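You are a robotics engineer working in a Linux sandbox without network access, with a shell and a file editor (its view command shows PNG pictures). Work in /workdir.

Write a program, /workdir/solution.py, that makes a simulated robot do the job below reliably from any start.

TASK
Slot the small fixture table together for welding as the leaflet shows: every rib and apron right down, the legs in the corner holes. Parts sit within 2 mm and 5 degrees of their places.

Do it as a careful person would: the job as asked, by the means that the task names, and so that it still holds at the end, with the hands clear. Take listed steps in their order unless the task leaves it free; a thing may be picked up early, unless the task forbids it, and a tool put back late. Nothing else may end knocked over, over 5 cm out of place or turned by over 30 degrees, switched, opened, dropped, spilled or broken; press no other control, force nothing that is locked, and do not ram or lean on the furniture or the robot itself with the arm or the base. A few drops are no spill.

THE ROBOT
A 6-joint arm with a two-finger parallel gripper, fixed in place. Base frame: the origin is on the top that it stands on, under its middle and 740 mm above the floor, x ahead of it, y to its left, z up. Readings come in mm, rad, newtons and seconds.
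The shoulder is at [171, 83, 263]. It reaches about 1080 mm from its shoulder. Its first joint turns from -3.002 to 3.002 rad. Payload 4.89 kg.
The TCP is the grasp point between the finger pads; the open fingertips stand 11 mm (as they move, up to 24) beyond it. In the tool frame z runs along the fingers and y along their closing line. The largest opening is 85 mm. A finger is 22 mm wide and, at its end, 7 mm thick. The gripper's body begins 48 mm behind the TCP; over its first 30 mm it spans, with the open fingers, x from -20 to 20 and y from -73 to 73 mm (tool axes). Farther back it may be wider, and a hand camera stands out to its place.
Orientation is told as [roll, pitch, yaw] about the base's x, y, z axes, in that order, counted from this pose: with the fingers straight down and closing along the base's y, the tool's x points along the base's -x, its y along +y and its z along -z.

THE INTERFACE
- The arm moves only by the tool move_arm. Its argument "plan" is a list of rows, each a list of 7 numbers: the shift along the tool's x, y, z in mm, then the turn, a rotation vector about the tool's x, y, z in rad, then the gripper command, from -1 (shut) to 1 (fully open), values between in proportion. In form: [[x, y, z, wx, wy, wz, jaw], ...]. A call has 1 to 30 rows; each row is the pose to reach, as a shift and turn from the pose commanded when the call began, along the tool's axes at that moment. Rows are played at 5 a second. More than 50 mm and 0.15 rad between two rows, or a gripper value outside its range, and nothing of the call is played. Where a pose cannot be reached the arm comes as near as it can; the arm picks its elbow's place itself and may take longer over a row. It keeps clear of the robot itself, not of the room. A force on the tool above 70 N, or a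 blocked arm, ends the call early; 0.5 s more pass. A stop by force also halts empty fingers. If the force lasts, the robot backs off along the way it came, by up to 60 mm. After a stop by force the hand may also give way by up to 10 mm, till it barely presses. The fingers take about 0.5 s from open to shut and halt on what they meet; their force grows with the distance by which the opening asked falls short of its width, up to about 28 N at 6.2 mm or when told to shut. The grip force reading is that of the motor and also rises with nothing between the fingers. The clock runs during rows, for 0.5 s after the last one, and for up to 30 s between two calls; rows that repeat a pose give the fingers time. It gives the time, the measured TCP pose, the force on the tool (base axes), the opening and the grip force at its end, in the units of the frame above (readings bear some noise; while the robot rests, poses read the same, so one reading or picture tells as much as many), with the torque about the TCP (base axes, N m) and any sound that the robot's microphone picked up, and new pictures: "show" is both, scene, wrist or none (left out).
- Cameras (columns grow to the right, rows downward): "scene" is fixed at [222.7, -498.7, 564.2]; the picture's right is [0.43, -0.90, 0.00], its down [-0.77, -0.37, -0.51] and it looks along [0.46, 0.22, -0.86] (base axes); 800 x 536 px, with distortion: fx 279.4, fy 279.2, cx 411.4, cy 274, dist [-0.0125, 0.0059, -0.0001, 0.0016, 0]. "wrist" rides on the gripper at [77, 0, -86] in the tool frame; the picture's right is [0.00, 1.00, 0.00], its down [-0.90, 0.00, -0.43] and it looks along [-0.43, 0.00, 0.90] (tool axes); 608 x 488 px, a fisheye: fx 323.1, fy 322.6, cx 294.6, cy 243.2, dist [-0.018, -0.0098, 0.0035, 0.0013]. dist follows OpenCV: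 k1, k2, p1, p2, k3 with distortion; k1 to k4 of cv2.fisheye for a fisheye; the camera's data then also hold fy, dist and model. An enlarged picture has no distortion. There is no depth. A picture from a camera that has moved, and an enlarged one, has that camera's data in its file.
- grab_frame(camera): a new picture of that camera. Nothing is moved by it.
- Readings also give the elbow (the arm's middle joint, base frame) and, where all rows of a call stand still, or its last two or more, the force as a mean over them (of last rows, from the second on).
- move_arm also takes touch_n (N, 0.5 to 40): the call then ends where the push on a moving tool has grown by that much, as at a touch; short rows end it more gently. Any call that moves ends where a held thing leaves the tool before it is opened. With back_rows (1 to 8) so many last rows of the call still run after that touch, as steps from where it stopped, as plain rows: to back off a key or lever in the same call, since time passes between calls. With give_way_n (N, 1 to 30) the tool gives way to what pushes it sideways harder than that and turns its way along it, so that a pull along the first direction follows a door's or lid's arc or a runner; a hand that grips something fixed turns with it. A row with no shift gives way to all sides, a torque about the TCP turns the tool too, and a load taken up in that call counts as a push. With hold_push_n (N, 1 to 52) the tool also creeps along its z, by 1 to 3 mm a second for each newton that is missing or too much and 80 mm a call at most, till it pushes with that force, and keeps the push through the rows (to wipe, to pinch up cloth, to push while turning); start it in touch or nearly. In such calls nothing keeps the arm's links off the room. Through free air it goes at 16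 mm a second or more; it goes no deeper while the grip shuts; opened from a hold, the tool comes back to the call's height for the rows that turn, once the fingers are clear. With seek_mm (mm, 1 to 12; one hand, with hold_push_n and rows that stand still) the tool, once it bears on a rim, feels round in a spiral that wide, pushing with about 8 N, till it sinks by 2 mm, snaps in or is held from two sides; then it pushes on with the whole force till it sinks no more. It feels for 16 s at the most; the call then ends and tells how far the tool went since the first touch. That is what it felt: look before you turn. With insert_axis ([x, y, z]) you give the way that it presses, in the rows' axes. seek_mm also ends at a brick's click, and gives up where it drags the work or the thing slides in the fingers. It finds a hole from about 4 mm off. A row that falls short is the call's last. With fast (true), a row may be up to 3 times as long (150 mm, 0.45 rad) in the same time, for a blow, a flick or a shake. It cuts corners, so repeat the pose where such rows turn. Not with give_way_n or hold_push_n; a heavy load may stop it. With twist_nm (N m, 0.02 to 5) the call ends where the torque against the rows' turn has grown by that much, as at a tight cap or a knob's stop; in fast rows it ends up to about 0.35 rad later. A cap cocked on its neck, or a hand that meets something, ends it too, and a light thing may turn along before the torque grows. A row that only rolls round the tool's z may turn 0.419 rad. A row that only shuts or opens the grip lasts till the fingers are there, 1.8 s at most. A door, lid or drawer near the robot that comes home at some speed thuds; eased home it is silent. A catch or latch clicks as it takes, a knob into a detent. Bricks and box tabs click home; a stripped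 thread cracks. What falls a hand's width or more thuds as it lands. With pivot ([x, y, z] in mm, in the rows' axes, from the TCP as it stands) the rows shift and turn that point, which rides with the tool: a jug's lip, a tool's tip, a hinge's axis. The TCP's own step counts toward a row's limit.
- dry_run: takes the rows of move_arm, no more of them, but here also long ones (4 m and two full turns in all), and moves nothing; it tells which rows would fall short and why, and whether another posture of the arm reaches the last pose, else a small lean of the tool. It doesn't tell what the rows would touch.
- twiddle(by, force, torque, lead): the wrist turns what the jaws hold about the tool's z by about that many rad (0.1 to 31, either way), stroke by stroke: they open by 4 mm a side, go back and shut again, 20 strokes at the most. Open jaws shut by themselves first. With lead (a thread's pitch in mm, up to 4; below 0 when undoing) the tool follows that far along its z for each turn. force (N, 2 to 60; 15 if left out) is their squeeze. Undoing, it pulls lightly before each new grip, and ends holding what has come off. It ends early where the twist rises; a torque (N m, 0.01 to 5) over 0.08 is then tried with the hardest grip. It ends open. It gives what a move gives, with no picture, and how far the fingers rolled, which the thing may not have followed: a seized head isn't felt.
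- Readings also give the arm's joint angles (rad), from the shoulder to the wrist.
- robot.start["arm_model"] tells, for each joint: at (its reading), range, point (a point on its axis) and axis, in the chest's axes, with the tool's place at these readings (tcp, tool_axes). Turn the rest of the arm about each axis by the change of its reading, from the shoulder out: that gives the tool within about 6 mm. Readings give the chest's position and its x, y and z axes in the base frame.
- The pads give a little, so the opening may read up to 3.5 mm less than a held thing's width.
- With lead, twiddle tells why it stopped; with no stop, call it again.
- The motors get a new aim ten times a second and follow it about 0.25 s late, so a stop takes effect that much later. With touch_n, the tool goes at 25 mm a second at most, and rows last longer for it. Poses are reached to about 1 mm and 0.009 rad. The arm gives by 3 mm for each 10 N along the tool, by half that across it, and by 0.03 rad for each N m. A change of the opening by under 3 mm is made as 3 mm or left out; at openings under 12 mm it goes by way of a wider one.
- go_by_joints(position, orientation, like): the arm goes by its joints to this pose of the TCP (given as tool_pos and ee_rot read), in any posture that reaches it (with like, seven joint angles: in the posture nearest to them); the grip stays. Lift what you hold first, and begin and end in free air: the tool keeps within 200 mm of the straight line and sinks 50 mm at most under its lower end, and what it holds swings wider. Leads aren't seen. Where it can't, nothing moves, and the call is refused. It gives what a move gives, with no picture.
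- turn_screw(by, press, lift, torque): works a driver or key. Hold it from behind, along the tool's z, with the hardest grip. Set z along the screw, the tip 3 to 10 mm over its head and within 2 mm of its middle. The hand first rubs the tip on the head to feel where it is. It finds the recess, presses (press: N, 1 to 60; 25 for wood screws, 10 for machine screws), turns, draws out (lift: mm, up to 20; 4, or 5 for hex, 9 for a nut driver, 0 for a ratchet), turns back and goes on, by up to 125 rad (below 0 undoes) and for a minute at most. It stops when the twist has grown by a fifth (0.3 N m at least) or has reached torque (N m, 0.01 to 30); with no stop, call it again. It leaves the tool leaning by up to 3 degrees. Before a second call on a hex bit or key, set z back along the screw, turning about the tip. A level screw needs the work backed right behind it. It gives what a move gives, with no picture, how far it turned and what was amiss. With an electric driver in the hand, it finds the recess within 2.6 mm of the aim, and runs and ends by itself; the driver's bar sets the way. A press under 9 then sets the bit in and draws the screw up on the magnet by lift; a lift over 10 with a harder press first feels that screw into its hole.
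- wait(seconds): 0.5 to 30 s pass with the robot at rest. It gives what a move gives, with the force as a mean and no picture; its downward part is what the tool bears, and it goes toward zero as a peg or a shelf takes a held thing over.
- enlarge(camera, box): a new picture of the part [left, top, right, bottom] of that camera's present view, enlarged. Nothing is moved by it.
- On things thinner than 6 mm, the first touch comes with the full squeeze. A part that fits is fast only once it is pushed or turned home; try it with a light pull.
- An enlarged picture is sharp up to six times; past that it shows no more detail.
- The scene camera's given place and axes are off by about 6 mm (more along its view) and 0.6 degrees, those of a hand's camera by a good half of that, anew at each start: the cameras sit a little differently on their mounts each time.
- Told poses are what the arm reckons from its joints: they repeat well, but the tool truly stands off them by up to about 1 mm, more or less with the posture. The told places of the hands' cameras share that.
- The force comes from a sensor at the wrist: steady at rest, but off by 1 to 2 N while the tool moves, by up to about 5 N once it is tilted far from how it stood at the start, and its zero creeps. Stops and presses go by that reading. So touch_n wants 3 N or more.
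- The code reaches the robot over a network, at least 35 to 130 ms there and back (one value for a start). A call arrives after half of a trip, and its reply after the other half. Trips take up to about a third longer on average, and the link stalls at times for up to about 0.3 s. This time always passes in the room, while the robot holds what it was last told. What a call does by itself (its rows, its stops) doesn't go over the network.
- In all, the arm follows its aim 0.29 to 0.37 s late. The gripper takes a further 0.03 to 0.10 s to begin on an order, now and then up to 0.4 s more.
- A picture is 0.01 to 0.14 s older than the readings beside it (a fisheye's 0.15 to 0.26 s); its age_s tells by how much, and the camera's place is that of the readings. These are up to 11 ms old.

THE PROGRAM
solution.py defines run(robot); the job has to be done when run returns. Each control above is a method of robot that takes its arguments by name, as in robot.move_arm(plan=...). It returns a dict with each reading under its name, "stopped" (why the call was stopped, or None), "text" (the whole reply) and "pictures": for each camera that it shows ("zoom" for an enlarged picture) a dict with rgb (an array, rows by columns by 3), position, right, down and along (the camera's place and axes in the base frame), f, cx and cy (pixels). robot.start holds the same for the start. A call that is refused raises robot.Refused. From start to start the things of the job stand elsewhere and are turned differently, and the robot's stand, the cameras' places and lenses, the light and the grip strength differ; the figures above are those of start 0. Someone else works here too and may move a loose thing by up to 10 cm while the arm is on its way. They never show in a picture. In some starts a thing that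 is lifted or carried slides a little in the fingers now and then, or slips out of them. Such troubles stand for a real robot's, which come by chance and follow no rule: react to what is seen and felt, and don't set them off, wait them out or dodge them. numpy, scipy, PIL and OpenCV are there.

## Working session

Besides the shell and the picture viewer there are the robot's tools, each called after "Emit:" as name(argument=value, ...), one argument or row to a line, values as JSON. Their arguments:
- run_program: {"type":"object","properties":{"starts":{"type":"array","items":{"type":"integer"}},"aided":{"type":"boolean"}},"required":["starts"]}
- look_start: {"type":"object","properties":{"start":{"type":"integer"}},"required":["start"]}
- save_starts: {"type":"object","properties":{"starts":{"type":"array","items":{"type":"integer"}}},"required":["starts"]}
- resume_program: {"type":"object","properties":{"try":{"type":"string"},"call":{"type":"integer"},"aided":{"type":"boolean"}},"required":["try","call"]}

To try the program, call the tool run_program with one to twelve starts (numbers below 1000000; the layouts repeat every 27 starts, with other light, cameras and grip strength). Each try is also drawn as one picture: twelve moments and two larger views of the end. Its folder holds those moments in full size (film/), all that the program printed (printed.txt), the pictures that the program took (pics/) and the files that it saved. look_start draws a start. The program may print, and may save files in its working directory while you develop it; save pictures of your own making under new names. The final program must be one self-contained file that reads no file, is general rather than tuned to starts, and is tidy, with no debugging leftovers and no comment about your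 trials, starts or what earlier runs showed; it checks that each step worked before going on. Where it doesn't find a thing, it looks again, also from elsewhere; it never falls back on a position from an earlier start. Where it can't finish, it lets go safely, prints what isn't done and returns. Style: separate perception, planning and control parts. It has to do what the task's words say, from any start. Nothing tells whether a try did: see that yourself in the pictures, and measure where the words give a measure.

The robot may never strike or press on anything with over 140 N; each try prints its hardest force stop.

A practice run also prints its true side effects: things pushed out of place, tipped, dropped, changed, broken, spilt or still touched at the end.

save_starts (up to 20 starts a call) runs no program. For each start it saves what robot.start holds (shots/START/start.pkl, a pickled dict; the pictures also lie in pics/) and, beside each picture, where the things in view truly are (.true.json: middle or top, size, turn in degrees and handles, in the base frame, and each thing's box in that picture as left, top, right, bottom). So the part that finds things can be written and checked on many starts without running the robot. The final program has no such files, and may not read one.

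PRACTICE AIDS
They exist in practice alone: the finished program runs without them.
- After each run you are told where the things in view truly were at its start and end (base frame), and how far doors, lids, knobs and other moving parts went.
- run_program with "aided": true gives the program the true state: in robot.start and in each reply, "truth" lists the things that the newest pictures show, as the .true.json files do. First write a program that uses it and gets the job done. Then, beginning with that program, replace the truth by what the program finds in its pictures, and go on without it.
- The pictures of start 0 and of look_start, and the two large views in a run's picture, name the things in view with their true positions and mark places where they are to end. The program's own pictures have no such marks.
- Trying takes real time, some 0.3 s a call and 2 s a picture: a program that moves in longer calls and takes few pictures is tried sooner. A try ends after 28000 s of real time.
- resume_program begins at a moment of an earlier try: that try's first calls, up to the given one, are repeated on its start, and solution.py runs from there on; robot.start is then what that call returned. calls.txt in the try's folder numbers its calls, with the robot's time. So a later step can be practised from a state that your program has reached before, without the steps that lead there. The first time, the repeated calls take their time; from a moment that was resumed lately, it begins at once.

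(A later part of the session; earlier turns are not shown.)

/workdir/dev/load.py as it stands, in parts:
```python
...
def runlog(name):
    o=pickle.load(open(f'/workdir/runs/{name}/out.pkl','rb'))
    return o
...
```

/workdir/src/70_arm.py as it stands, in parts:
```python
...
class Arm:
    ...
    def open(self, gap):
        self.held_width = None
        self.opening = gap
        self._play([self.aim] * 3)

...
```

```bash
cd /workdir && cat src/80_job.py
```

```text
# ======================================================================================
# Control: the job
# ======================================================================================

MOST_TRIES = 20  # for one place on the plate, steps on the way included
MOST_SETBACKS = 8  # in a row
SLIDE_ROOM = 20.0  # what a held thing may have slid down before it is looked at


class Job:
    def __init__(self, robot):
        self.arm = Arm(robot)
        self.reach = self.arm.reach
        self.scout = Scout(self.arm)
        self.shaken = False  # something may have struck the work since it was last checked
        self.setbacks = 0  # in a row
        self.chance = np.random.default_rng(0)

    def whim(self):
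        """A random cost that grows with the setbacks, so that a plan that fails is not simply repeated."""
        return self.chance.uniform(0, 0.4 * max(self.setbacks - 1, 0))

    @property
    def bench(self):
        return self.scout.bench

    def open_steps(self):
        """What is still to be put in, in the leaflet's order: (kind, place), with no kind for a leg."""
        steps = [(kind, place) for kind in LEAFLET_ORDER for place in kind.places]
        steps += [(None, hole) for hole in CORNER_HOLES]
        done = {**self.bench.seated, **self.bench.set_legs} if self.bench else {}
        return [step for step in steps if step[1] not in done]

    def carry_out(self):
        if not any(self.attempt(self.scout.get_bearings) for _ in range(2)):
            return
        tries = collections.Counter()
        while steps := self.open_steps():
            tries[steps[0]] += 1
            if tries[steps[0]] > MOST_TRIES or self.setbacks >= MOST_SETBACKS:
                return
            self.attempt(self.advance)

    def attempt(self, action):
        try:
            action()
            self.setbacks = 0
            return True
        except (Setback, ValueError) as setback:  # a fit with nothing to go on raises the latter
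            print(f"Setback: {setback}.")
            self.shaken = True
            self.setbacks += 1
            self.let_go()
            return False

    def let_go(self):
        """Sets down what the hand holds, if anything, and draws the hand back."""
        arm = self.arm
        if arm.opening == 0:
            self.scout.note(arm.pose.position)
        with contextlib.suppress(Setback):
            if arm.held_width:
                arm.feel(arm.aim.shifted(-arm.aim.position[2] * UP), 5)
        with contextlib.suppress(Setback):
            if arm.opening == 0:
                arm.open(min(arm.gap + 12, FULL_GAP))
            ways_out = (arm.aim.backed(APPROACH), arm.aim.shifted(APPROACH * UP), arm.aim.backed(APPROACH / 2))
            arm.feel(next((hand for hand in ways_out if self.reach.allows(hand, 1)), arm.aim), 15)

    def advance(self):
        """Brings the record up to date and takes the next open step a stage further."""
        self.scout.glance_at_legs()
        self.scout.search_legs()
        self.scout.search_parts()
        if self.shaken:
            self.check_work()
        for kind, place in self.open_steps()[:1]:
            if clutter := self.bench.clutter():
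                self.advance_part(clutter, kind, place)
            elif kind:
                parts = sorted((part for part in self.bench.parts if part.kind is kind), key=lambda part: part.racked)
                self.advance_part(parts, kind, place)
            else:
                self.advance_leg(place)
        if not self.open_steps():
            self.check_legs()

    def check_work(self):
        """Goes over all that has been put in; while a stray part lies on it, nothing is given up for lost."""
        cluttered = bool(self.bench.clutter())
        for place, part in list(self.bench.seated.items()):
            if not self.press_home(part) and not cluttered:
                self.unseat(place)
        self.check_legs()
        self.shaken = cluttered

    # ---- ribs and aprons ----

    def advance_part(self, parts, kind, place):
        """Puts one of these parts in this place for its kind, or brings one to where it can be taken for that."""
        actions = [lambda part: part.kind is kind and self.seat_part(part, place), self.lay_on_edge, self.shove_part]
        for action in reversed(actions) if self.setbacks in (3, 6) else actions:
            if any(map(action, parts)):
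                return
        for part in parts:
            self.scout.forget_near(part)
        raise Setback("no part that is wanted lies where it can be grasped")

    def seat_part(self, part, place):
        """Takes a part straight to its place; tells whether there is a way to do so."""
        bench = self.bench
        solids = bench.solids(but=[part, *bench.legs])
        move = plan_seating(self.reach, part, bench.seat(part.kind, place), solids, self.whim)
        if move and not self.make_way(part, move):
            self.slot_in(part.kind, place, self.take_part(part, move.grip), move.target)
            if not self.press_home(bench.seated[place]):
                self.unseat(place)
        return bool(move)

    def lay_on_edge(self, part):
        """Lays a stray part flat over the bench's edge, to be taken anew; tells whether there is a way to do so."""
        arm, bench = self.arm, self.bench
        edge = not part.racked and self.scout.find_edge(part)
        move = edge and plan_laying(self.reach, part, edge, bench.solids(but=[part, *bench.legs]), self.whim)
        if move and not self.make_way(part, move):
            held = self.take_part(part, move.grip)
            hand = move.target @ held.inverse()
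            arm.travel(hand.shifted(30 * UP), bench.solids(), load=part_balls(part.kind, held))
            arm.feel(hand.shifted(-3 * UP), 4, step=2.5)
            self.release(move.grip.gap, move.grip.approach)
            self.scout.note(move.target.backed(BODY_HEIGHT / 2).position)
        return bool(move)

    def shove_part(self, part):
        """Slides a stray part a little aside; tells whether there is a way to do so."""
        shove = not part.racked and plan_part_shove(self.reach, part, self.bench.solids(but=[part]), self.whim)
        if shove:
            self.arm.travel(shove.hand.backed(APPROACH), self.bench.solids(), 0.0)
            self.scout.forget_near(part)
            self.push(shove)
            self.shaken |= self.bench.over_plate(part.pose.position)
        return bool(shove)

    def make_way(self, part, move):
        """Puts a leg aside that is in the way of this move; tells whether there was one."""
        leg = leg_in_the_way(self.bench.legs, part, move)
        if fresh := leg and self.scout.reinspect_leg(leg):
            self.park(fresh)
        return bool(leg)

    def take_part(self, part, grip):
        """Grasps and lifts a part; returns its pose in the hand."""
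        arm, pose = self.arm, part.pose
        arm.travel((pose @ grip.hand).backed(80 if part.racked else grip.approach), self.bench.solids(), grip.gap)
        self.scout.forget_near(part)
        if part.racked:
            pose, share = fit_racked_part([arm.look(AHEAD_BOX)], part.kind, pose)
            if share < 0.55:
                raise Setback(f"the {part.kind.name} has left its rack")
        if grip.width == THICKNESS:
            self.reach_for(pose @ grip.hand)
            arm.grip([THICKNESS])
            held = between_pads(arm.pose.inverse() @ pose)
        else:
            self.touch_down(pose @ grip.hand, max(fingertip(grip.width) - fingertip(grip.gap), 1.5))
            arm.grip([BODY_HEIGHT, BODY_HEIGHT + TAB_HEIGHT])
            held = grip.hand.inverse().backed((grip.width - arm.gap) / 2)
        lifted = arm.aim.shifted(25 * UP)
        if arm.feel(lifted, 20) and arm.feel(lifted, 15):  # the first stop may only be the grip's own strain easing
            raise Setback(f"the {part.kind.name} is stuck")
        return held

    def touch_down(self, hand, retreat):
        """Brings the fingers to this pose, or to `retreat` short of what their tips meet there."""
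        self.reach_for(hand.backed(4))
        if self.arm.feel(hand.backed(-retreat - 1.5), 3.5, step=1.5):
            self.arm.move(self.arm.aim.backed(retreat))

    def push(self, shove):
        """Lowers the shut fingers off the end of a lying thing and slides it along."""
        arm = self.arm
        self.touch_down(shove.hand, 1.5)
        start = arm.pose.position
        arm.feel(arm.aim.shifted(shove.shift + SHOVE_RUN_UP * unit(shove.shift)), 12)
        gone = np.linalg.norm(arm.pose.position - start)
        arm.move(arm.aim.shifted(-4 * unit(shove.shift)).backed(APPROACH), step=15)
        if gone < SHOVE_RUN_UP + 5:
            raise Setback("a stray thing does not slide")

    def reach_for(self, hand):
        """Brings the open fingers along their length to this pose, stopping at a touch."""
        self.arm.settle(hand.backed(np.linalg.norm(hand.position - self.arm.aim.position)))
        if self.arm.feel(hand, 5) and np.linalg.norm(self.arm.pose.position - hand.position) > 3:
            raise Setback("a finger met something on the way to a grasp")

    def slot_in(self, kind, place, held, target):
        """Lowers the held part into its place and lets go of it."""
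        arm, bench = self.arm, self.bench
        hanging = 4 + (TAB_HEIGHT if kind.lengthwise else BODY_HEIGHT)
        standing = 3.0 if kind.lengthwise else NOTCH_DEPTH - 1
        for _ in range(3):
            arm.travel((target @ held.inverse()).shifted((hanging + SLIDE_ROOM) * UP), bench.solids(),
                       load=part_balls(kind, held))
            view = arm.look(AHEAD_BOX)
            pose, share = fit_held_part(view, kind, arm.pose @ held)
            if share < 0.6:
                raise Setback(f"the {kind.name} is not in the hand as it was grasped")
            held = arm.pose.inverse() @ pose
            hand = target.shifted(plate_as_seen(view, bench.plate).centre - bench.plate.centre) @ held.inverse()
            arm.settle(hand.shifted(hanging * UP))
            if self.lower(hand, 7, 2) < standing:
                break
        self.release(PART_GAP)
        bench.seated[place] = Part(kind, target)

    def lower(self, hand, force, seek):
        """Lowers the hand to this pose, feeling for the way in; returns how far above it the hand stays."""
        def height():
            return self.arm.pose.position[2] - hand.position[2]

        self.arm.feel(hand.shifted(-5 * UP), force, step=3)
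        for _ in range(3):
            before = height()
            if before < 1.5:
                break
            self.arm.seek_down(force + 4, seek)
            if height() > before - 2:
                break
        return height()

    def release(self, gap, back=APPROACH):
        self.arm.open(gap)
        self.arm.move(self.arm.aim.backed(back), step=15)

    def press_home(self, part):
        """Tells whether a part is right down in its place, after righting it and pressing on it if need be."""
        ends = np.outer((-0.5, 0.5), [part.kind.length, 0, 0])
        may_lean = all(other.kind.lengthwise for other in self.bench.seated.values())
        forces = [15, 25, 35]
        while True:
            pose = self.scout.gauge(part)
            rises = (pose.carry(ends) - part.pose.carry(ends))[:, 2] if pose else np.full(2, np.inf)
            if np.abs(rises).max() < SEATED_WITHIN:
                return True
            if may_lean:
                may_lean = False
                self.right(part)
            elif not (pose and forces and self.press(part, pose.carry(0.74 * ends)[np.argmax(rises)], forces.pop(0))):
                return False

    def right(self, part):
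        """Shuts the fingers on a seated part and so sets it upright."""
        if grip := plan_righting(self.reach, part, self.bench.solids(but=[part])):
            hand = part.pose @ grip.hand
            self.arm.travel(hand.backed(APPROACH + 10), self.bench.solids(), grip.gap)
            self.arm.settle(hand.backed(APPROACH + 10))
            if not self.arm.feel(hand, 5):
                self.arm.open(0.0)
            self.release(grip.gap)

    def press(self, part, point, force):
        """Presses on this point of a part's top edge, if the hand gets there; tells whether it did."""
        if hand := plan_press(self.reach, part.pose, point, self.bench.solids(but=[part])):
            self.arm.travel(hand.shifted(35 * UP), self.bench.solids(), 0.0)
            self.arm.feel(hand.shifted((part.pose.position[2] - point[2] - force / 3) * UP), force, step=2.5)
            self.arm.move(hand.shifted(35 * UP), step=15)
        return bool(hand)

    def unseat(self, place):
        part = self.bench.seated.pop(place)
        self.scout.note(part.pose.position)
        raise Setback(f"a {part.kind.name} is not down in its place")

    # ---- legs ----

    def advance_leg(self, hole):
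        """Puts a leg in this hole, or brings one to where it can be taken for that."""
        bench, socket = self.bench, self.bench.socket(hole)
        for known in sorted(bench.legs, key=lambda leg: (not bench.over_plate(leg.position), leg.axes[2, 2] < 0.9)):
            leg = self.scout.reinspect_leg(known)
            if not leg:
                raise Setback("a leg is no longer where it was")
            if stands_in(leg, socket):
                bench.legs.remove(leg)
            elif plan := plan_leg_move(self.reach, leg, socket, bench.solids(but=[leg])):
                self.set_leg(leg, *plan)
            else:
                continue
            bench.set_legs[hole] = socket
            self.check_leg(hole)
            return
        if not bench.legs:
            raise Setback("no leg was found")
        self.park(*bench.legs)

    def park(self, *legs):
        """Moves one of these legs to a free place, or else slides one out from beside what hems it in."""
        actions = [self.put_aside, self.shove_leg]
        for action in reversed(actions) if self.setbacks in (2, 4, 6) else actions:
            if any(map(action, legs)):
                return
        raise Setback("a leg cannot be grasped where it is")

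    def put_aside(self, leg):
        """Takes a leg to a free place; tells whether there is a way to do so."""
        if plan := plan_parking(self.reach, self.bench, leg):
            grip, start, target = plan
            self.put_down_leg(self.take_leg(leg, grip, start), target)
            self.bench.legs.append(target)
            self.scout.reinspect_leg(target)
        return bool(plan)

    def shove_leg(self, leg):
        """Slides a lying leg lengthwise; tells whether there is a way to do so."""
        if shove := plan_leg_shove(self.reach, leg, self.bench.solids(but=[leg]), self.whim):
            self.arm.travel(shove.hand.backed(APPROACH), self.bench.solids(), 0.0)
            self.bench.legs.remove(leg)
            self.scout.note(leg.position + shove.shift)
            self.push(shove)
        return bool(shove)

    def take_leg(self, leg, grip, start):
        """Grasps and lifts a leg, which lies at `start` as spun for the grip; returns its pose in the hand."""
        arm, hand = self.arm, start @ grip.hand
        arm.travel(hand.backed(APPROACH), self.bench.solids(), grip.gap)
        self.bench.legs.remove(leg)
        self.scout.note(leg.position)
        self.reach_for(hand)
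        arm.grip([grip.width])
        arm.move(arm.aim.shifted(20 * UP), step=12)
        return grip.hand.inverse()

    def bring_leg(self, held, target, height):
        """Brings the held leg to this height over `target`; returns its pose in the hand as seen there."""
        arm = self.arm
        arm.travel((target @ held.inverse()).shifted((height + SLIDE_ROOM) * UP), self.bench.solids(),
                   load=leg_balls(held), low=True)
        held = fit_held_leg(arm.look(HELD_BOX), arm.pose, held)
        arm.settle((target @ held.inverse()).shifted((height + SLIDE_ROOM / 2) * UP))
        return held

    def put_down_leg(self, held, target):
        held = self.bring_leg(held, target, 0)
        self.arm.feel((target @ held.inverse()).shifted(-5 * UP), 4, step=2.5)
        self.release(LEG_RELEASE_GAP)

    def set_leg(self, leg, grip, start, socket):
        """Takes a leg to its hole; puts it back if it does not get down between the ribs."""
        held = self.take_leg(leg, grip, start)
        for seek in (4, 8):
            held = self.bring_leg(held, socket, BODY_HEIGHT + TAB_HEIGHT)
            if self.lower(socket @ held.inverse(), 6, seek) < BODY_HEIGHT / 2:
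                self.release(LEG_RELEASE_GAP)
                return
        self.put_down_leg(held, start)
        self.bench.legs.append(leg)
        raise Setback("something is in the way of a leg")

    def check_leg(self, hole):
        socket = self.bench.set_legs.pop(hole)
        leg = self.scout.inspect_leg(socket)
        if leg and stands_in(leg, socket):
            self.bench.set_legs[hole] = socket
            return
        self.bench.legs += [leg] if leg else []
        self.scout.note(socket.position)
        raise Setback("a leg is not down in its hole")

    def check_legs(self):
        """Looks at all legs that have been set, and more closely at any that seems amiss."""
        views = self.scout.look_round(self.bench.plate.at(0, 0, 60), 270, 2, WIDE_BOX) if self.bench.set_legs else []
        for hole, socket in list(self.bench.set_legs.items()):
            if not ((leg := fit_set_leg(views, socket)) and stands_in(leg, socket)):
                self.check_leg(hole)

    def finish(self):
        with contextlib.suppress(Setback):
            if self.arm.held_width:
                self.let_go()
            self.arm.move(raised(self.reach, self.arm.aim, 250))
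        missing = [f"{kind.name if kind else 'leg'} at {place}" for kind, place in self.open_steps()]
        print("Not done: " + ", ".join(missing) + "." if missing else "The table is slotted together.")


def run(robot):
    job = Job(robot)
    job.carry_out()
    job.finish()
```

```bash
cd /workdir && cat dev/t36.py dev/load.py dev/main.py dev/drop.py; cat dev/t47.py
```

```text
exec(open('dev/load.py').read())
K={k.name:k for k in LEAFLET_ORDER}
def world(name):
    o=runlog(name); st=pickle.load(open(f'shots/{int(name.split("start")[1])%27}/start.pkl','rb')); R=Reach(st)
    B=Bench(Plate(*o['plate'])); E=[e for e in o['log'] if e['tag'].startswith('get_bearings/') and e['call']=='grab_frame' and 'find_plate' not in e['tag']]; V=[lview(o,e) for e in E]
    T={t['name']+str(t['centre']):t for e in E for t in e['truth']}.values()
    for kinds in RACKS:
        P=[Part(K[t['name']],Pose(np.array(t['centre'])+22.5*UP,turn(UP*np.radians(t['yaw']))),True) for t in T if t['name'] in [k.name for k in kinds]]
        B.parts+=P; B.fixtures+=rack_solids(P)
    for t in T:
        if t['name']=='table leg': B.legs.append(Pose(np.array(t['centre'])+40.75*UP,np.eye(3)))
        if 'leaflet' in t['name']:
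            foot=Pose(np.array([*t['centre'][:2],0.]),turn(UP*np.radians(t['yaw']))).nudged([0,-96.5,0,0,0,0])
            B.true_leaflet=Solid((foot@Pose(np.zeros(3),turn([-LEAFLET_LEAN,0,0]))).backed(-148.5),(218,8,156.5)); B.fixtures.append(B.true_leaflet)
    B.ground.add(V,B.things()); B.views=V
    return o,R,B
if __name__=='__main__':
  for nm in sorted(glob.glob('runs/01[34]_*')):
    if nm[-2:] in ('29','31','35','39','40'): continue
    o,reach,bench=world(nm[5:]); t0=time.time(); e=choose_edge(reach,bench); t1=time.time(); L=find_leaflet(bench.views,bench.plate)
    print(nm[5:],bench.plate.centre[:2].round(),e and e[0].round(),'%.1f %.1f'%(t1-t0,time.time()-t1),L and (L[0].pose.position-bench.true_leaflet.pose.position).round())
import pickle,sys,glob,time,os
for f in sorted(glob.glob('/workdir/src/*.py')): exec(compile(open(f).read(),f,'exec'))
np.set_printoptions(precision=4,suppress=True,linewidth=200)
def pic(r): return list(r['pictures'].values())[0]
def tool(r): return Pose(np.array(r['tool_pos'],float),Rotation.from_euler('xyz',r['ee_rot']).as_matrix()@HAND_DOWN)
def mkview(r,mount):
    v=View(pic(r),mount); b=hand_balls(r['reading']['finger_gap']); v.hide(tool(r['reading']).carry(b[:,:3]),b[:,3]+2); return v
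def bgr(v): return np.ascontiguousarray(v.rgb[...,::-1].astype(np.uint8))
def sheet(ims,cols,out='dev/a.png'):
    H=max(i.shape[0] for i in ims); W=max(i.shape[1] for i in ims); M=np.zeros((-(-len(ims)//cols)*H,cols*W,3),np.uint8)
    for k,i in enumerate(ims):
        r,c=divmod(k,cols); M[r*H:r*H+i.shape[0],c*W:c*W+i.shape[1]]=i if i.ndim==3 else i[...,None]
    cv2.imwrite(out,M)
def dots(im,v,pts,col=(0,255,0)):
    for p in v.project(pts):
        if np.abs(p).max()<5000: cv2.circle(im,(int(p[0]*16),int(p[1]*16)),14,col,-1,cv2.LINE_AA,4)
def runlog(name):
    o=pickle.load(open(f'/workdir/runs/{name}/out.pkl','rb'))
    return o
def lview(o,e,mount=True):
    p=dict(pic(e)); p['rgb']=cv2.imdecode(p['rgb'],1)
    v=View(p,o['mount'] if mount else None)
    if mount:
        b=hand_balls(e['reading']['finger_gap']); v.hide(tool(e['reading']).carry(b[:,:3]),b[:,3]+1.5)
    return v
def tagged(o,*tags): return [e for e in o['log'] if e['tag'] in tags and e['call'] in ('enlarge','grab_frame')]
def label(im,t): cv2.putText(im,str(t),(5,20),0,0.6,(0,255,255),2); return im
def calls(o,a,b,txt=False):
    for e in o['log'][a-1:b]:
        r=e['reading']; kw={k:v for k,v in e['kw'].items() if k not in('plan','insert_axis','camera')}
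        print(e['n'],'%.0f'%r['time_s'],e['call'][:4],len(e['kw'].get('plan',[])),kw or '',e['tag'].split('/')[-1],np.round(r['tool_pos'],1),np.round(r['ee_rot'],3),'F',np.round(r['wrist_force'],1),'g',r['finger_gap'],(e.get('stopped') or '')[:50],np.round(r['joint angles'],2) if txt else '',e['text'][:txt] if txt else '')
def at(o,n): return lview(o,o['log'][n-1])

# ---- development harness ----
import pickle, traceback, time, sys
np.set_printoptions(precision=2, suppress=True, linewidth=200)
TR = open('trace.txt', 'w')
def stack():
    f, names = sys._getframe(2), []
    while f:
        if isinstance(f.f_locals.get('self'), (Job, Scout)) and f.f_code.co_name[0] != '<': names.append(f.f_code.co_name)
        f = f.f_back
    return '/'.join(n for n in names[::-1] if n not in ('carry_out', 'attempt', 'advance'))
class Rec:
    def __init__(s, robot): s.r = robot; s.start = robot.start; s.Refused = robot.Refused; s.log = []; s.last = robot.start; s.extra = {}; s.hook = None
    def __getattr__(s, name):
        def call(**kw):
            tag = stack()
            if s.hook: kw = s.hook(name, kw, tag) or kw
            r = getattr(s.r, name)(**kw)
            if 'tool_pos' in r: s.last = r
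            e = {k: v for k, v in r.items() if k != 'pictures'}
            e['pictures'] = {k: {**p, 'rgb': cv2.imencode('.png', np.asarray(p['rgb']))[1]} for k, p in (r.get('pictures') or {}).items()}
            e.update(call=name, kw=kw, tag=tag, n=len(s.log) + 1, reading={k: v for k, v in s.last.items() if k not in ('pictures', 'truth', 'arm_model')})
            s.log.append(e)
            if r.get('stopped') and 'touch_n' not in kw and 'seek_mm' not in kw: say('STOP', tag, r['stopped'])
            if 'seek_mm' in kw: say('SEEK', tag, r['stopped'])
            return r
        return call
    def save(s): pickle.dump({'log': s.log, 'arm_model': s.start.get('arm_model'), **s.extra}, open('out.pkl', 'wb'))
def say(*a): print('%4d %5.0f' % (len(REC.log), REC.last['time_s']), *a, file=TR, flush=True)
def short(x):
    if isinstance(x, Pose): return 'P%s' % np.round(x.position, 1)
    if isinstance(x, float): return '%.2f' % x
    if isinstance(x, Move): return 'Move(cost %.2f w%.0f %s)' % (x.grip.cost, x.grip.width, short(x.target))
    if isinstance(x, Shove): return 'Shove(%s %s)' % (short(x.hand), x.shift)
    if isinstance(x, Grip): return 'Grip(%s z%s)' % (short(x.hand), x.hand.axes[:, 2])
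    if isinstance(x, (tuple, list)): return '(' + ', '.join(map(short, x)) + ')'
    return str(x)[:70]
def traced(owner, name, fmt=lambda a, r: short(r)):
    f = owner[name] if isinstance(owner, dict) else getattr(owner, name)
    def g(*a, **k):
        t0 = time.process_time(); r = f(*a, **k); say(name, fmt(a, r), '[%.1fs]' % (time.process_time() - t0)); return r
    owner.__setitem__(name, g) if isinstance(owner, dict) else setattr(owner, name, g)
def delta(a, b):
    d = a.inverse() @ b; return 'd%s r%s' % (d.position, (rotvec(d.axes) * 1000).round())
G = globals()
for n in ('calibrate', 'find_stray_part', 'plan_seating', 'plan_laying', 'plan_leg_shove', 'plan_parking', 'choose_edge', 'fit_bench_edge', 'plan_press', 'plan_part_shove'): traced(G, n)
for n in ('fit_held_part', 'fit_seated_part', 'fit_racked_part'): traced(G, n, lambda a, r: '%s %s %.2f' % (a[1].name, delta(a[2], r[0]), r[1]))
traced(G, 'fit_held_leg', lambda a, r: short(r.position - a[2].position))
traced(G, 'surest_leg', lambda a, r: '%s -> %s %s' % (short(a[1]), short(r), r and r.axes[:, 2]))
traced(G, "surest_among_ribs", lambda a, r: "%d %s %s" % (len(a[1]), short(r), r and r.axes[:, 2]))
traced(G, 'fit_set_leg', lambda a, r: short(r and r.position - a[1].position))
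_fl = find_legs
def find_legs(*a):
    r = _fl(*a)
    if len(a) < 3: say('find_legs', short(r))
    return r
traced(Job, 'lower'); traced(G, 'find_leaflet', lambda a, r: short([x.pose for x in r]))
_let_go = Job.let_go
def let_go(self): say('SETBACK', sys.exc_info()[1], self.arm.pose.position); _let_go(self)
Job.let_go = let_go
def run(robot):
    global REC
    REC = Rec(robot); job = Job(REC)
    if 'make_hook' in G: REC.hook = make_hook(job)
    try:
        job.carry_out(); job.finish()
    except Exception: traceback.print_exc(limit=-4, file=sys.stdout)
    REC.extra.update(mount=job.arm.mount, plate=job.bench and (job.bench.plate.centre, job.bench.plate.yaw)); REC.save(); say('END')

DROP = dict(part=0.08, leg=0.55, most=3)
def make_hook(job):
    rng = np.random.default_rng(int(abs(REC.start['pictures']['scene']['position'][0]) * 1000) + SEED); state = dict(n=0, armed=False)
    def hook(name, kw, tag):
        if name != 'move_arm': return
        last = tag.split('/')[-1]
        if last in ('take_part', 'take_leg'):
            state['armed'] = rng.random() < DROP[last[5:]]
        elif last in ('slot_in', 'bring_leg') and state['armed'] and state['n'] < DROP['most'] and len(kw['plan']) > 6:
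            state['armed'] = False; state['n'] += 1
            plan = kw['plan']; k = int(rng.integers(1, min(len(plan) - 2, 22))); wide = 2 * (job.arm.gap + 7) / 85 - 1
            rest = (plan[k:k + 3] + [plan[-1]] * 3)[:3]
            say('DROP', tag, k, len(plan))
            return dict(kw, plan=plan[:k] + [r[:6] + [wide] for r in rest + rest[-1:]] + [rest[-1]] * 4)
    return hook
SEED = 0
__name__='x'; exec(open('dev/t36.py').read())
z=lambda:0.
def show(m): return m and (m.hand.position.round(),m.hand.axes[:,2].round(2),m.shift.round())
o,R,B=world('018_start100')
B.parts=[p for p in B.parts if p.kind is END_APRON]
for ns in ((176,178,180),(235,237,239)):
    pose,sh=find_stray_part([at(o,n) for n in ns],CROSS_RIB,[B.fixtures[0],*map(part_solid,B.all_parts())]); P=Part(CROSS_RIB,pose)
    t=time.time(); print(show(plan_part_shove(R,P,B.solids(B.legs),z)),time.time()-t)
o,R,B=world('019_start109'); B.parts=[]; B.legs=[]
for c,a in (((313.1,-754.4,15.1),(-.99,-.17,0)),((311,-752.5,15.5),(-1,0,0)),((260,-752.5,15.5),(-1,0,0))):
    L=Pose(np.array(c),axes_about(unit(a))); t=time.time(); p=plan_parking(R,B,L); print(p and (p[0].hand.position.round(),p[0].hand.axes[:,2].round(2),p[0].gap,p[2].position.round()),time.time()-t)
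    t=time.time(); print(show(plan_leg_shove(R,L,B.solids(),z)),time.time()-t)
for l in world('019_start109')[2].legs[:4]:
    t=time.time(); p=plan_leg_move(R,l,B.socket((75,50)),B.solids()); print(p and p[0].hand.position.round(),time.time()-t)
```

```bash
cd /workdir && cat src/70_arm.py src/75_scout.py
```

```text
# ======================================================================================
# Control: the arm and the hand camera
# ======================================================================================

class Setback(Exception):
    """A step did not work out; the job looks afresh and tries again."""


class OutOfReach(Setback):
    """The arm cannot get to a pose, though it has touched nothing."""


class Arm:
    def __init__(self, robot):
        self.robot = robot
        self.reach = Reach(robot.start)
        self.mount = np.zeros(6)
        self.held_width = None
        self.stopped = False
        self._read(robot.start)
        self.aim = self.pose
        self.opening = min(self.gap, FULL_GAP)

    def _read(self, reply):
        self.pose = Pose(np.array(reply["tool_pos"], float),
                         Rotation.from_euler("xyz", reply["ee_rot"]).as_matrix() @ HAND_DOWN)
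        self.gap = float(reply["finger_gap"])

    def _is_at(self, pose, distance, angle):
        return (np.abs(self.pose.position - pose.position).max() < distance
                and np.abs(rotvec(self.pose.axes @ pose.axes.T)).max() < angle)

    def _plan(self, poses):
        jaw = float(np.clip(2 * self.opening / FULL_GAP - 1, -1, 1))
        steps = [self.aim.inverse() @ pose for pose in poses]
        return [[*map(float, step.position), *map(float, rotvec(step.axes)), jaw] for step in steps]

    def _play(self, poses, **options):
        """Plays the poses as rows; tells whether all of them ran."""
        for first in range(0, len(poses), 30):
            batch = poses[first:first + 30]
            try:
                reply = self.robot.move_arm(plan=self._plan(batch), **options)
            except self.robot.Refused as refusal:
                raise Setback(f"a move was refused: {refusal}") from refusal
            self._read(reply)
            self.stopped = bool(reply["stopped"])
            ran = not self.stopped and "out of reach" not in reply["text"]
            self.aim = batch[-1] if ran and self._is_at(batch[-1], 6, 0.05) else self.pose
            if self.held_width and abs(self.gap - self.held_width) > 2.5:
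                self.held_width = self.gap if self.gap > 1.5 else None
                raise Setback("the held thing slipped in or out of the fingers")
            if not ran:
                return False
        return True

    def _rows(self, start, goal, step):
        """Rows from start to goal, at most `step` apart, that begin and end gently."""
        for count in itertools.count(1):
            shares = np.arange(count + 1) / count
            line = self.reach.line(start, goal, shares - 0.09 * np.sin(2 * np.pi * shares))
            turns = rotvec(np.swapaxes(line.axes[:-1], 1, 2) @ line.axes[1:])
            if (np.linalg.norm(np.diff(line.position, axis=0), axis=1).max() <= step
                    and np.linalg.norm(turns, axis=1).max() <= 0.14):
                return [line[i] for i in range(1, count + 1)]

    def move(self, *goals, step=45.0):
        """Goes through these poses in free air and comes to rest at the last."""
        rows = [row for start, goal in zip((self.aim, *goals), goals) for row in self._rows(start, goal, step)]
        if not self._play(rows + rows[-1:]):
            raise Setback("the arm was stopped") if self.stopped else OutOfReach("the arm fell short of a pose")

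    def settle(self, goal, step=15.0):
        """Goes to a pose as exactly as the arm's smallest steps allow."""
        self.move(goal, step=step)
        if not self._is_at(goal, 0.8, 0.007):
            shift, twist = goal.position - self.pose.position, rotvec(goal.axes @ self.pose.axes.T)
            self.move(Pose(goal.position + shift * (np.abs(shift) > 0.7),
                           turn(twist * (np.abs(twist) > 0.006)) @ goal.axes))
            self.aim = goal

    def feel(self, goal, force, step=5.0):
        """Goes slowly towards a pose; tells whether it touched something on the way."""
        return not self._play(self._rows(self.aim, goal, step), touch_n=force)

    def seek_down(self, force, width):
        """Pushes straight down with this force and feels round for the way in."""
        self._play([self.aim] * 4, hold_push_n=force, seek_mm=width, insert_axis=list(map(float, -self.aim.axes[2])))
        self.aim = self.pose

    def open(self, gap):
        self.held_width = None
        self.opening = gap
        self._play([self.aim] * 3)

    def grip(self, widths):
        """Shuts the fingers on a thing of one of these widths."""
        gap, self.opening = self.opening, 0.0
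        self._play([self.aim] * 4)
        if self.gap < 1.5 or not any(-3.6 < self.gap - width < 2.5 for width in widths):
            self.open(gap)
            raise Setback("the fingers did not close on the thing")
        self.held_width = self.gap

    def travel(self, goal, solids, gap=None, load=None, low=False):
        """Goes to a pose over all these solids, with the `load` balls in hand or else to arrive with this gap."""
        if gap is not None and gap < self.opening:
            self.opening = gap
        balls = np.concatenate([body_balls(round(self.gap)), body_balls(self.opening) if load is None else load])
        way = plan_travel(self.reach, self.aim, goal, balls, solids)
        if way is None:
            raise OutOfReach("there is no way for the arm to go")
        if low:
            way = lowered(self.reach, way, min(self.aim.position[2], goal.position[2]), balls, solids)
        self.move(*way, goal, step=45.0 if load is None else 30.0)
        if gap is not None and gap > self.opening:
            self.open(gap)

    def look_at_scene(self):
        return View(self.robot.grab_frame(camera="scene")["pictures"]["scene"])

    def look(self, box=None):
        """A new picture of the hand camera, enlarged if a box is given."""
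        reply = self.robot.enlarge(camera="wrist", box=list(box)) if box else self.robot.grab_frame(camera="wrist")
        view = View(reply["pictures"]["zoom" if box else "wrist"], self.mount)
        balls = hand_balls(self.gap)
        view.hide(self.pose.carry(balls[:, :3]), balls[:, 3] + 1.5)
        return view


# ======================================================================================
# Control: looking about
# ======================================================================================

WIDE_BOX = (125, 60, 465, 400)
SIDE_BOX = (140, 90, 450, 370)
CLOSE_BOX = (185, 130, 405, 350)
AHEAD_BOX = (175, 0, 415, 320)
HELD_BOX = (145, 90, 445, 390)
LOOKOUT_HEIGHT = 370.0
# Places to survey the bench from, as (u, v) of the plate.
SURVEY = ((-400, -70), (-250, -150), (-80, -50), (110, -130), (300, -40))
WIDER_SURVEY = ((480, -130), (200, 80), (-20, -200), (-230, 80), (-420, -190), (-520, 40))


class Scout:
    """Moves the hand camera about and keeps the record of the bench up to date."""

    def __init__(self, arm):
        self.arm, self.reach = arm, arm.reach
        self.bench = None
        self.leads = []  # where things have lately been lost sight of, the latest first

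    def note(self, place):
        """Keeps a place in mind for the next search."""
        self.leads = [place, *(lead for lead in self.leads if np.linalg.norm(lead - place) > 60)][:4]

    def look_from(self, hand, box=None):
        """A picture from this hand pose, or from as near to it as the arm gets."""
        with contextlib.suppress(OutOfReach):
            self.arm.travel(hand, self.bench.solids(), FULL_GAP)
        return self.arm.look(box)

    def look_at(self, target, distance, yaws, leans, box=None):
        """A picture from the first of these hand poses that can be taken up, or None."""
        hands = viewpoints(self.reach, self.bench.solids(), target, distance, yaws, leans)
        return self.look_from(hands[0], box) if len(hands.position) else None

    def look_round(self, target, distance, count, box):
        hands = spread_viewpoints(self.reach, self.bench.solids(), target, distance, count, self.arm.aim)
        return [self.look_from(hand, box) for hand in hands]

    def overview(self, target):
        """A list of one wide picture from high above, or of none."""
        yaws = self.reach.bearing(target) - np.array([2.6, 1.6, 0])
        for distance in (380, 340, 300):
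            if view := self.look_at(target, distance, yaws, (0.44, 0.55, 0.3)):
                return [view]
        return []

    def survey(self, places):
        return [view for place in places for view in self.overview(self.bench.plate.at(*place))]

    def rise(self):
        """Lifts the hand over everything on the bench."""
        way = [self.arm.aim, *self.reach.way_from_mast(self.arm.aim)]
        self.arm.move(*way, raised(self.reach, way[-1], LOOKOUT_HEIGHT))
        self.arm.open(FULL_GAP)

    def find_plate(self):
        """Finds the plate with the scene camera, or else from lookouts on an arc round the robot."""
        self.rise()
        axis = self.reach.shoulder * [1, 1, 0]
        plate = find_plate(self.arm.look_at_scene(), axis, 900)
        bearings = iter(np.arange(MAST_BEARING + 0.5, 1.5, 0.4))
        while not plate:
            if (bearing := next(bearings, None)) is None:
                raise Setback("the top plate is nowhere to be seen")
            self.arm.move(Pose(axis + 590 * heading(bearing) + LOOKOUT_HEIGHT * UP, hand_axes(bearing + 0.9, 0.3)))
            plate = find_plate(self.arm.look(), self.arm.pose.position, 400)
        return self.facing_robot(plate)

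    def facing_robot(self, plate):
        """The plate, counted so that its v points to the robot's side."""
        away = (self.reach.shoulder - plate.centre) @ heading(plate.yaw + np.pi / 2) < 0
        return Plate(plate.centre, plate.yaw + np.pi * away)

    def face_leaflet(self):
        """A picture of the plate and the leaflet behind it; puts the plate's place right."""
        plate = self.bench.plate
        yaws = plate.yaw - np.pi / 2 + np.array([0, -0.3, 0.3])
        view = self.look_at(plate.at(0, 150), 460, yaws, (0.65, 0.55, 0.45))
        if not (plate := view and find_plate(view, plate.centre, 120)):
            raise Setback("the hand camera does not show the top plate")
        self.bench = Bench(self.facing_robot(plate))
        return view

    def calibrate(self):
        """Fits the camera's mount and the plate's exact place to close pictures from four sides."""
        plate, views = self.bench.plate, []
        for distance in (260, 230):
            for quarter, (u, v) in enumerate(((50, 0), (-40, -30), (30, 30), (-50, -30))):
                yaws = plate.yaw - quarter * np.pi / 2 + np.array([0, -0.3, 0.3, -0.6, 0.6])
                views.append(self.look_at(plate.at(u, v), distance, yaws, (0.21, 0.35), WIDE_BOX))
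            views = [view for view in views if view]
            if len(views) >= 3:
                mount, fitted, share = calibrate(views, plate)
                if share > 0.5:
                    return mount, fitted
        raise Setback("the hand camera could not be calibrated on the plate")

    def get_bearings(self):
        """Finds the plate, the racks and the legs."""
        self.bench = Bench(self.find_plate())
        views = [self.face_leaflet(), *self.survey(SURVEY)]
        leaflet = find_leaflet(views, self.bench.plate)
        self.bench.fixtures += leaflet
        self.bench.ground.add(views, self.bench.things())
        self.arm.mount, plate = self.calibrate()
        for view in views:
            view.set_mount(self.arm.mount)
        self.bench = Bench(plate)
        rows = [[Part(kinds[0], pose) for pose in find_rack(views, plate, kinds)] for kinds in RACKS]
        self.bench.fixtures += leaflet + [solid for row in rows for solid in rack_solids(row)]
        self.bench.ground.add(views, self.bench.things())
        for kinds, row in zip(RACKS, rows):
            self.read_rack(kinds, [part.pose for part in row])
        self.add_legs(views)
        self.note(plate.centre)

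    def side_views(self, pose, target, distance, leans):
        """Pictures of a part from one side and, if asked for, from the other; the handier side comes first."""
        across = np.arctan2(*pose.axes[1::-1, 1])
        for yaw in sorted((across, across + np.pi), key=lambda yaw: abs(wrap(yaw - self.reach.bearing(target) + 0.5))):
            if view := self.look_at(target, distance, yaw + np.array([0, 0.3, -0.3]), leans, SIDE_BOX):
                yield view

    def read_rack(self, kinds, poses):
        """Tells the ribs from the aprons in a rack by the holes that show from the side."""
        rib, apron = kinds
        middle = np.mean([pose.position for pose in poses], 0) - 15 * UP
        parts = []
        for view in self.side_views(poses[0], middle, 300, (-0.15, -0.05)):
            fits = [fit_racked_part([view], rib, pose) for pose in poses]
            found = [Part(apron if hole_support(view, apron, pose) > 0.17 else rib, pose, True)
                     for pose, share in fits if share > 0.35]
            counts = collections.Counter(part.kind for part in found)
            if len(found) > len(parts) and all(counts[kind] <= len(kind.places) for kind in kinds):
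                parts = found
            if len(parts) == len(poses):
                break
        self.bench.parts += parts

    def is_new_leg(self, caps):
        """Whether the cap of a leg that is not yet known could be at these places."""
        free = [solid.distance(caps) > 4 for solid in self.bench.things()]
        return np.all([self.bench.ground.holds(caps), *free], 0)

    def inspect_leg(self, guess):
        """The leg that is at or near this pose, as close pictures show it; or None."""
        def wanted(caps):
            return (leg_solid(guess).distance(caps) < 38) & self.is_new_leg(caps)

        views = self.look_round(guess.backed(30).position, 240, 2, CLOSE_BOX)
        if len(views) < 2:
            return None
        leg = None
        if self.bench.over_plate(guess.position) and tilt_of(guess.axes[:, 2]) < 0.1:
            leg = fit_set_leg(views, Pose(np.array([*guess.position[:2], LEG_LENGTH]), np.eye(3)))
        leg = leg or surest_leg(views, guess, wanted, self.bench.knows)
        if self.bench.over_plate(middle_of(guess)):
            leg = leg or surest_among_ribs(self.without_work(views), [(guess.position, guess.axes[:, 2])])
        else:
            self.bench.ground.add(views, [*self.bench.things(), *([leg_solid(leg)] if leg else [])])
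        return leg if leg and not self.bench.knows(leg) else None

    def without_work(self, views):
        """These pictures with the top edges of the seated parts and the known legs hidden."""
        tops = [[*point, 3.2] for part in self.bench.seated.values()
                for point in part.pose.carry(combinations(span(part.kind.length / 2, 2), [0], [0]))]
        balls = np.concatenate([np.reshape(tops, (-1, 4)), *(leg_balls(leg)[:3] for leg in self.bench.all_legs())])
        for view in views:
            view.hide(balls[:, :3], balls[:, 3])
        return views

    def add_legs(self, views):
        """Has a close look at what these pictures show as legs, till all legs are known."""
        for guess, support in find_legs(views, self.is_new_leg) if len(views) > 1 else ():
            if self.bench.missing_legs() and support > 0.3 and self.is_new_leg(guess.position):
                if leg := self.inspect_leg(guess):
                    self.bench.legs.append(leg)

    def reinspect_leg(self, leg):
        """Replaces a loose leg's record by a fresh one, which it returns; None if the leg is gone."""
        self.bench.legs.remove(leg)
        if fresh := self.inspect_leg(leg):
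            self.bench.legs.append(fresh)
        else:
            self.note(leg.position)
        return fresh

    def glance_at_legs(self):
        """Makes sure that the loose legs are still where they were."""
        legs = list(self.bench.legs)
        if not legs:
            return
        caps, axes = np.array([leg.position for leg in legs]), np.array([leg.axes[:, 2] for leg in legs])
        middle = (caps.min(0) + caps.max(0)) * [0.5, 0.5, 0]
        yaws = self.reach.bearing(middle) - self.reach.roll(self.arm.aim) + sorted(span(3, 0.5), key=abs)
        hands = viewpoints(self.reach, self.bench.solids(), middle, 400, yaws, (0.3, 0.44, 0.15))
        hand = max(hands, key=lambda hand: in_sight(hand, caps).sum(), default=None)
        supports = leg_support([self.look_from(hand)], caps, axes, 1.5) if hand else np.zeros(len(legs))
        for leg, support in zip(legs, supports):
            if support < 0.3:
                self.reinspect_leg(leg)

    def forget_near(self, part):
        """Strikes a loose part from the record, with all stray ones that may shift when it is moved."""
        points = part.pose.carry(part_points(part.kind))
        for other in list(self.bench.parts):
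            if other is part or not other.racked and part_solid(other).distance(points).min() < 25:
                self.bench.parts.remove(other)
                self.note(other.pose.backed(BODY_HEIGHT / 2).position)

    def search_places(self):
        """Places to search: the leads, then round the latest, then all over the bench."""
        leads = [lead * [1, 1, 0] for lead in self.leads]
        near = [leads[0] + 130 * heading(angle) for angle in np.arange(4) * np.pi / 2]
        far = [self.bench.plate.at(u, v, -PLATE_TOP) for u in np.arange(-450, 451, 180) for v in (60, -120)]
        far.sort(key=lambda place: np.linalg.norm(place - leads[0]))
        return [place + 20 * UP for place in (*leads, *filter(self.bench.ground.holds, near + far))]

    def search_legs(self):
        """Looks for the legs that are not accounted for, in ever wider circles."""
        searches = (lambda: self.add_legs(self.look_round(self.search_places()[0], 300, 3, WIDE_BOX)),
                    self.search_work,
                    lambda: self.add_legs(self.survey(SURVEY)),
                    lambda: self.add_legs(self.survey(WIDER_SURVEY)))
        for search in searches:
            if self.bench.missing_legs():
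                search()

    def search_work(self):
        """Looks for a leg that has fallen between the ribs or onto them."""
        bench = self.bench
        views = self.look_round(bench.plate.at(0, 0, 50), 300, 3, WIDE_BOX) if bench.seated else []
        guess = len(views) > 1 and find_leg_among_ribs(self.without_work(views), bench.plate, bench.things())
        if leg := guess and self.inspect_leg(guess):
            bench.legs.append(leg)

    def search_parts(self):
        """Looks for the ribs and aprons that are not accounted for."""
        for place in self.search_places():
            while self.bench.missing_kinds() and (part := self.find_part_near(place)):
                self.bench.take_in(part)

    def find_part_near(self, place):
        """A missing part that lies near this place, or None."""
        def best_fit(views, *others):
            kinds = self.bench.missing_kinds() if len(views) > 1 else ()
            fits = [(kind, *find_stray_part(views, kind, known)) for kind in kinds]
            return max((*fits, *others), key=lambda fit: fit[2], default=(None, None, 0))

        known = [self.bench.fixtures[0], *map(part_solid, self.bench.all_parts())]
        views = self.look_round(place, 300, 3, WIDE_BOX)
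        kind, pose, share = best_fit(views)
        if share > 0.45 and np.linalg.norm((middle := pose.backed(BODY_HEIGHT / 2).position) - place) > 45:
            views = self.look_round(middle, 300, 3, WIDE_BOX) or views
            kind, pose, share = best_fit(views, (kind, *fit_part(views, kind, pose, STRAY_DOUBT)))
        if share < 0.68:
            return None
        self.bench.ground.add(views, [*self.bench.things(), part_solid(Part(kind, pose))])
        return Part(kind, pose)

    def find_edge(self, part):
        """A free place on the bench's front edge, measured closely, and the way outward; or None."""
        if edge := choose_edge(self.reach, self.bench, part):
            place, outward = edge
            yaws = np.arctan2(outward[1], outward[0]) + np.array([0, 0.4, -0.4])
            view = self.look_at(place, 260, yaws, (0.25, 0.1), SIDE_BOX)
            if edge := view and fit_bench_edge(view, place, outward):
                self.bench.ground.rim = edge
                return edge
        return None

    def gauge(self, part):
        """The pose of a part that was put in its seat, as a picture from the side shows it; or None."""
        for view in self.side_views(part.pose, part.pose.position, 260, (-0.2, -0.1)):
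            shift = plate_as_seen(view, self.bench.plate).centre - self.bench.plate.centre
            pose, share = fit_seated_part(view, part.kind, part.pose.shifted(shift))
            if share > 0.5:
                return pose
        return None
```

```bash
cd /workdir && tail -42 runs/021_start123/trace.txt | cut -c1-170; ls runs/021_start123
```

```text
 693  1691 fit_set_leg [ 0.17 -0.2  -0.42] [0.2s]
 693  1691 fit_set_leg [-0.13 -0.46 -0.83] [0.2s]
 693  1691 fit_set_leg [ 0.2  -0.02  0.05] [0.2s]
 697  1702 surest_leg P[ 493.7 -941.2   12.1] -> P[ 494.4 -941.4   12.2] [ 1.  0. -0.] [1.3s]
 697  1702 plan_parking None [5.1s]
 697  1702 plan_leg_shove None [0.0s]
 697  1702 SETBACK a leg cannot be grasped where it is [ 482.3 -874.8  126.2]
 702  1720 surest_leg P[ 494.4 -941.4   12.2] -> P[ 493.6 -941.1   12.8] [1. 0. 0.] [1.3s]
 704  1726 fit_seated_part long rib d[-0.18  0.05  0.5 ] r[-0. -2. -1.] 0.52 [0.1s]
 706  1727 fit_seated_part long rib d[-0.12  0.09  0.42] r[-0. -1. -0.] 0.66 [0.1s]
 708  1730 fit_seated_part long apron d[ 0.18 -0.25  0.16] r[-2.  0.  1.] 0.79 [0.1s]
 710  1732 fit_seated_part long apron d[-0.38  0.11  0.44] r[ 1. -1.  0.] 0.59 [0.1s]
 712  1737 fit_seated_part cross rib d[ 0.32 -0.07  0.34] r[-2. -1. -0.] 0.78 [0.1s]
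 714  1739 fit_seated_part cross rib d[-0.71  0.05 -0.13] r[ 2.  0. -0.] 0.78 [0.1s]
 716  1742 fit_seated_part cross rib d[ 0.21 -0.06  0.19] r[-1. -0.  0.] 0.63 [0.1s]
 718  1744 fit_seated_part end apron d[ 0.54 -0.11  0.62] r[-3.  6. -0.] 0.54 [0.1s]
 720  1747 fit_seated_part end apron d[ 0.31  0.3  -0.01] r[ 5. -2.  0.] 0.89 [0.1s]
 724  1754 fit_set_leg [ 0.14  0.01 -0.23] [0.2s]
 724  1754 fit_set_leg [-0.11 -0.31 -0.67] [0.2s]
 724  1754 fit_set_leg [ 0.14 -0.15  0.45] [0.2s]
 728  1765 surest_leg P[ 493.6 -941.1   12.8] -> P[ 493.6 -941.3   11.9] [ 1.  0. -0.] [1.2s]
 728  1765 plan_leg_shove None [0.0s]
 728  1765 plan_parking None [4.8s]
 728  1765 SETBACK a leg cannot be grasped where it is [ 482.1 -874.5  127.4]
 733  1783 surest_leg P[ 493.6 -941.3   11.9] -> P[ 494.5 -941.2   12. ] [1. 0. 0.] [1.4s]
 735  1789 fit_seated_part long rib d[-0.15  0.04  0.43] r[-0. -3. -0.] 0.50 [0.1s]
 737  1791 fit_seated_part long rib d[-0.14  0.11  0.14] r[-0. -2. -0.] 0.66 [0.1s]
 739  1793 fit_seated_part long apron d[ 0.01 -0.23  0.07] r[-2.  0.  0.] 0.81 [0.1s]
 741  1796 fit_seated_part long apron d[-0.57  0.09  0.15] r[ 1. -1. -0.] 0.59 [0.1s]
 743  1801 fit_seated_part cross rib d[ 0.19 -0.05  0.21] r[-1. -1. -0.] 0.75 [0.1s]
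 745  1802 fit_seated_part cross rib d[0.07 0.07 0.43] r[ 2.  1. -0.] 0.74 [0.1s]
 747  1805 fit_seated_part cross rib d[ 0.18 -0.07  0.29] r[-1. -1.  0.] 0.63 [0.1s]
 749  1807 fit_seated_part end apron d[-0.07 -0.1   0.53] r[-3.  6. -0.] 0.54 [0.1s]
 751  1810 fit_seated_part end apron d[0.27 0.3  0.12] r[ 4. -2.  0.] 0.88 [0.1s]
 755  1818 fit_set_leg [0.1  0.21 0.06] [0.2s]
 755  1818 fit_set_leg [-0.13 -0.19 -0.71] [0.2s]
 755  1818 fit_set_leg [0.14 0.02 0.35] [0.2s]
 759  1828 surest_leg P[ 494.5 -941.2   12. ] -> P[ 493.5 -941.3   12.4] [1. 0. 0.] [1.5s]
 759  1828 plan_parking None [5.8s]
 759  1828 plan_leg_shove None [0.0s]
 759  1828 SETBACK a leg cannot be grasped where it is [ 482.6 -875.   126.8]
 761  1841 END
calls.txt
film
film.png
out.pkl
pics
printed.txt
solution.py
trace.txt
```

```bash
cd /workdir && grep -E "DROP|SETBACK|STOP|plan_park|plan_leg_sh|surest_leg|find_legs" runs/021_start123/trace.txt | head -40 | cut -c1-170; python -c "
exec(open('dev/load.py').read())
o=runlog('021_start123')
for e in o['log'][:60]:
    for t in e.get('truth') or []:
        if 'leg' in t['name']: print(e['n'],t['centre'],t.get('tilt'),t['yaw'])
" | awk '!s[$2 $3 $4]++' | head -20
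```

```text
  29    71 find_legs ((P[ 382.4 -740.8   81.7], 0.73), (P[ 465.5 -749.7   81.4], 0.70), (P[ 493.8 -943.    12.5], 0.70), (P[ 498.2 -875.2   12.5], 0.69), (P[  15.4 -556.7
  33    88 surest_leg P[ 382.4 -740.8   81.7] -> P[ 381.9 -742.1   81.7] [0. 0. 1.] [1.4s]
  37    96 surest_leg P[ 465.5 -749.7   81.4] -> P[ 464.8 -750.6   81.7] [0. 0. 1.] [1.3s]
  41   106 surest_leg P[ 493.8 -943.    12.5] -> P[ 494.5 -941.5   11.8] [1. 0. 0.] [1.4s]
  45   115 surest_leg P[ 498.2 -875.2   12.5] -> P[ 497.  -876.1   12.4] [ 1.   -0.01 -0.01] [1.5s]
  88   221 DROP advance_part/seat_part/slot_in 9 22
  89   226 SETBACK the held thing slipped in or out of the fingers [ 324.1 -664.7  108.8]
 196   483 DROP advance_part/seat_part/slot_in 3 12
 197   487 SETBACK the held thing slipped in or out of the fingers [ 277.9 -430.8  102.2]
 238   584 STOP advance_part/lay_on_edge stopped in row 10: the held thing left the tool; the commanded pose is now the measured one
 238   584 SETBACK the held thing slipped in or out of the fingers [ 407.2 -347.    77. ]
 364   920 surest_leg P[ 381.9 -742.1   81.7] -> P[ 382.  -742.    81.7] [0. 0. 1.] [1.2s]
 387   968 surest_leg P[ 464.8 -750.6   81.7] -> P[ 464.9 -750.6   81.9] [0. 0. 1.] [1.1s]
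 408  1033 surest_leg P[ 494.5 -941.5   11.8] -> P[ 494.4 -941.3   11.7] [1. 0. 0.] [1.3s]
 412  1042 surest_leg P[ 497.  -876.1   12.4] -> P[ 496.9 -876.3   12.4] [ 1.   -0.01  0.01] [1.2s]
 416  1051 surest_leg P[ 494.4 -941.3   11.7] -> P[ 494.5 -941.6   11.7] [1. 0. 0.] [1.2s]
 420  1060 surest_leg P[ 496.9 -876.3   12.4] -> P[ 497.8 -876.3   12.1] [ 1.   -0.01  0.  ] [1.2s]
 420  1060 plan_parking None [5.2s]
 420  1060 plan_parking (Grip(P[-21.1  -0.  -40. ] z[ 1.  0. -0.]), P[ 497.8 -876.3   12.1], P[ 463.8 -361.6   12.5]) [1.8s]
 439  1112 surest_leg P[ 463.8 -361.6   12.5] -> P[ 458.8 -366.3   12.2] [ 0.74 -0.67 -0.01] [1.0s]
 445  1126 surest_leg P[ 458.8 -366.3   12.2] -> P[ 459.2 -366.8   12. ] [ 0.74 -0.67 -0.  ] [1.2s]
 451  1148 surest_leg P[ 494.5 -941.6   11.7] -> P[ 494.2 -941.3   11. ] [1.   0.01 0.01] [1.6s]
 455  1161 surest_leg P[ 459.2 -366.8   12. ] -> P[ 459.1 -366.9   12.1] [ 0.74 -0.67 -0.  ] [1.2s]
 460  1176 DROP advance_leg/set_leg/bring_leg 3 20
 461  1180 SETBACK the held thing slipped in or out of the fingers [ 416.6 -395.2   74.5]
 471  1211 surest_leg P[ 494.2 -941.3   11. ] -> P[ 494.4 -941.4   10.8] [1. 0. 0.] [1.5s]
 477  1227 find_legs ((P[ 434.1 -385.9   12.5], 0.80), (P[ 351.4 -559.2   58.3], 0.51), (P[ 290.9 -417.5   42.8], 0.33), (P[ 245.3 -467.    57.9], 0.33), (P[ 291.  -535.3
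 481  1237 surest_leg P[ 434.1 -385.9   12.5] -> P[ 435.2 -386.    13.8] [ 0.75 -0.66  0.01] [1.2s]
 507  1280 surest_leg P[ 494.4 -941.4   10.8] -> P[ 493.5 -941.2   12.4] [ 1.  0. -0.] [1.4s]
 511  1293 surest_leg P[ 435.2 -386.    13.8] -> P[ 434.1 -386.    11.8] [ 0.75 -0.66  0.  ] [1.3s]
 534  1350 surest_leg P[ 493.5 -941.2   12.4] -> P[ 493.6 -941.3   12.3] [ 1.  0. -0.] [1.5s]
 538  1360 surest_leg P[ 493.6 -941.3   12.3] -> P[ 494.6 -941.2   12.4] [1. 0. 0.] [1.6s]
 538  1360 plan_parking None [6.1s]
 538  1360 plan_leg_shove None [0.0s]
 538  1360 SETBACK a leg cannot be grasped where it is [ 380.7 -919.2  114.3]
 543  1380 surest_leg P[ 494.6 -941.2   12.4] -> P[ 494.3 -941.5   11.9] [ 1.  0. -0.] [1.5s]
 569  1426 surest_leg P[ 494.3 -941.5   11.9] -> P[ 494.4 -941.5   11.7] [1. 0. 0.] [1.4s]
 569  1426 plan_parking None [5.0s]
 569  1426 plan_leg_shove None [0.0s]
 569  1426 SETBACK a leg cannot be grasped where it is [ 482.8 -874.6  125.7]
1 [452.0, -941.0, 12.0] 90 -90.0
1 [456.0, -876.0, 12.0] 90 -90.0
1 [464.0, -751.0, 41.0] 0 -105.0
1 [381.0, -742.0, 41.0] 0 125.0
```

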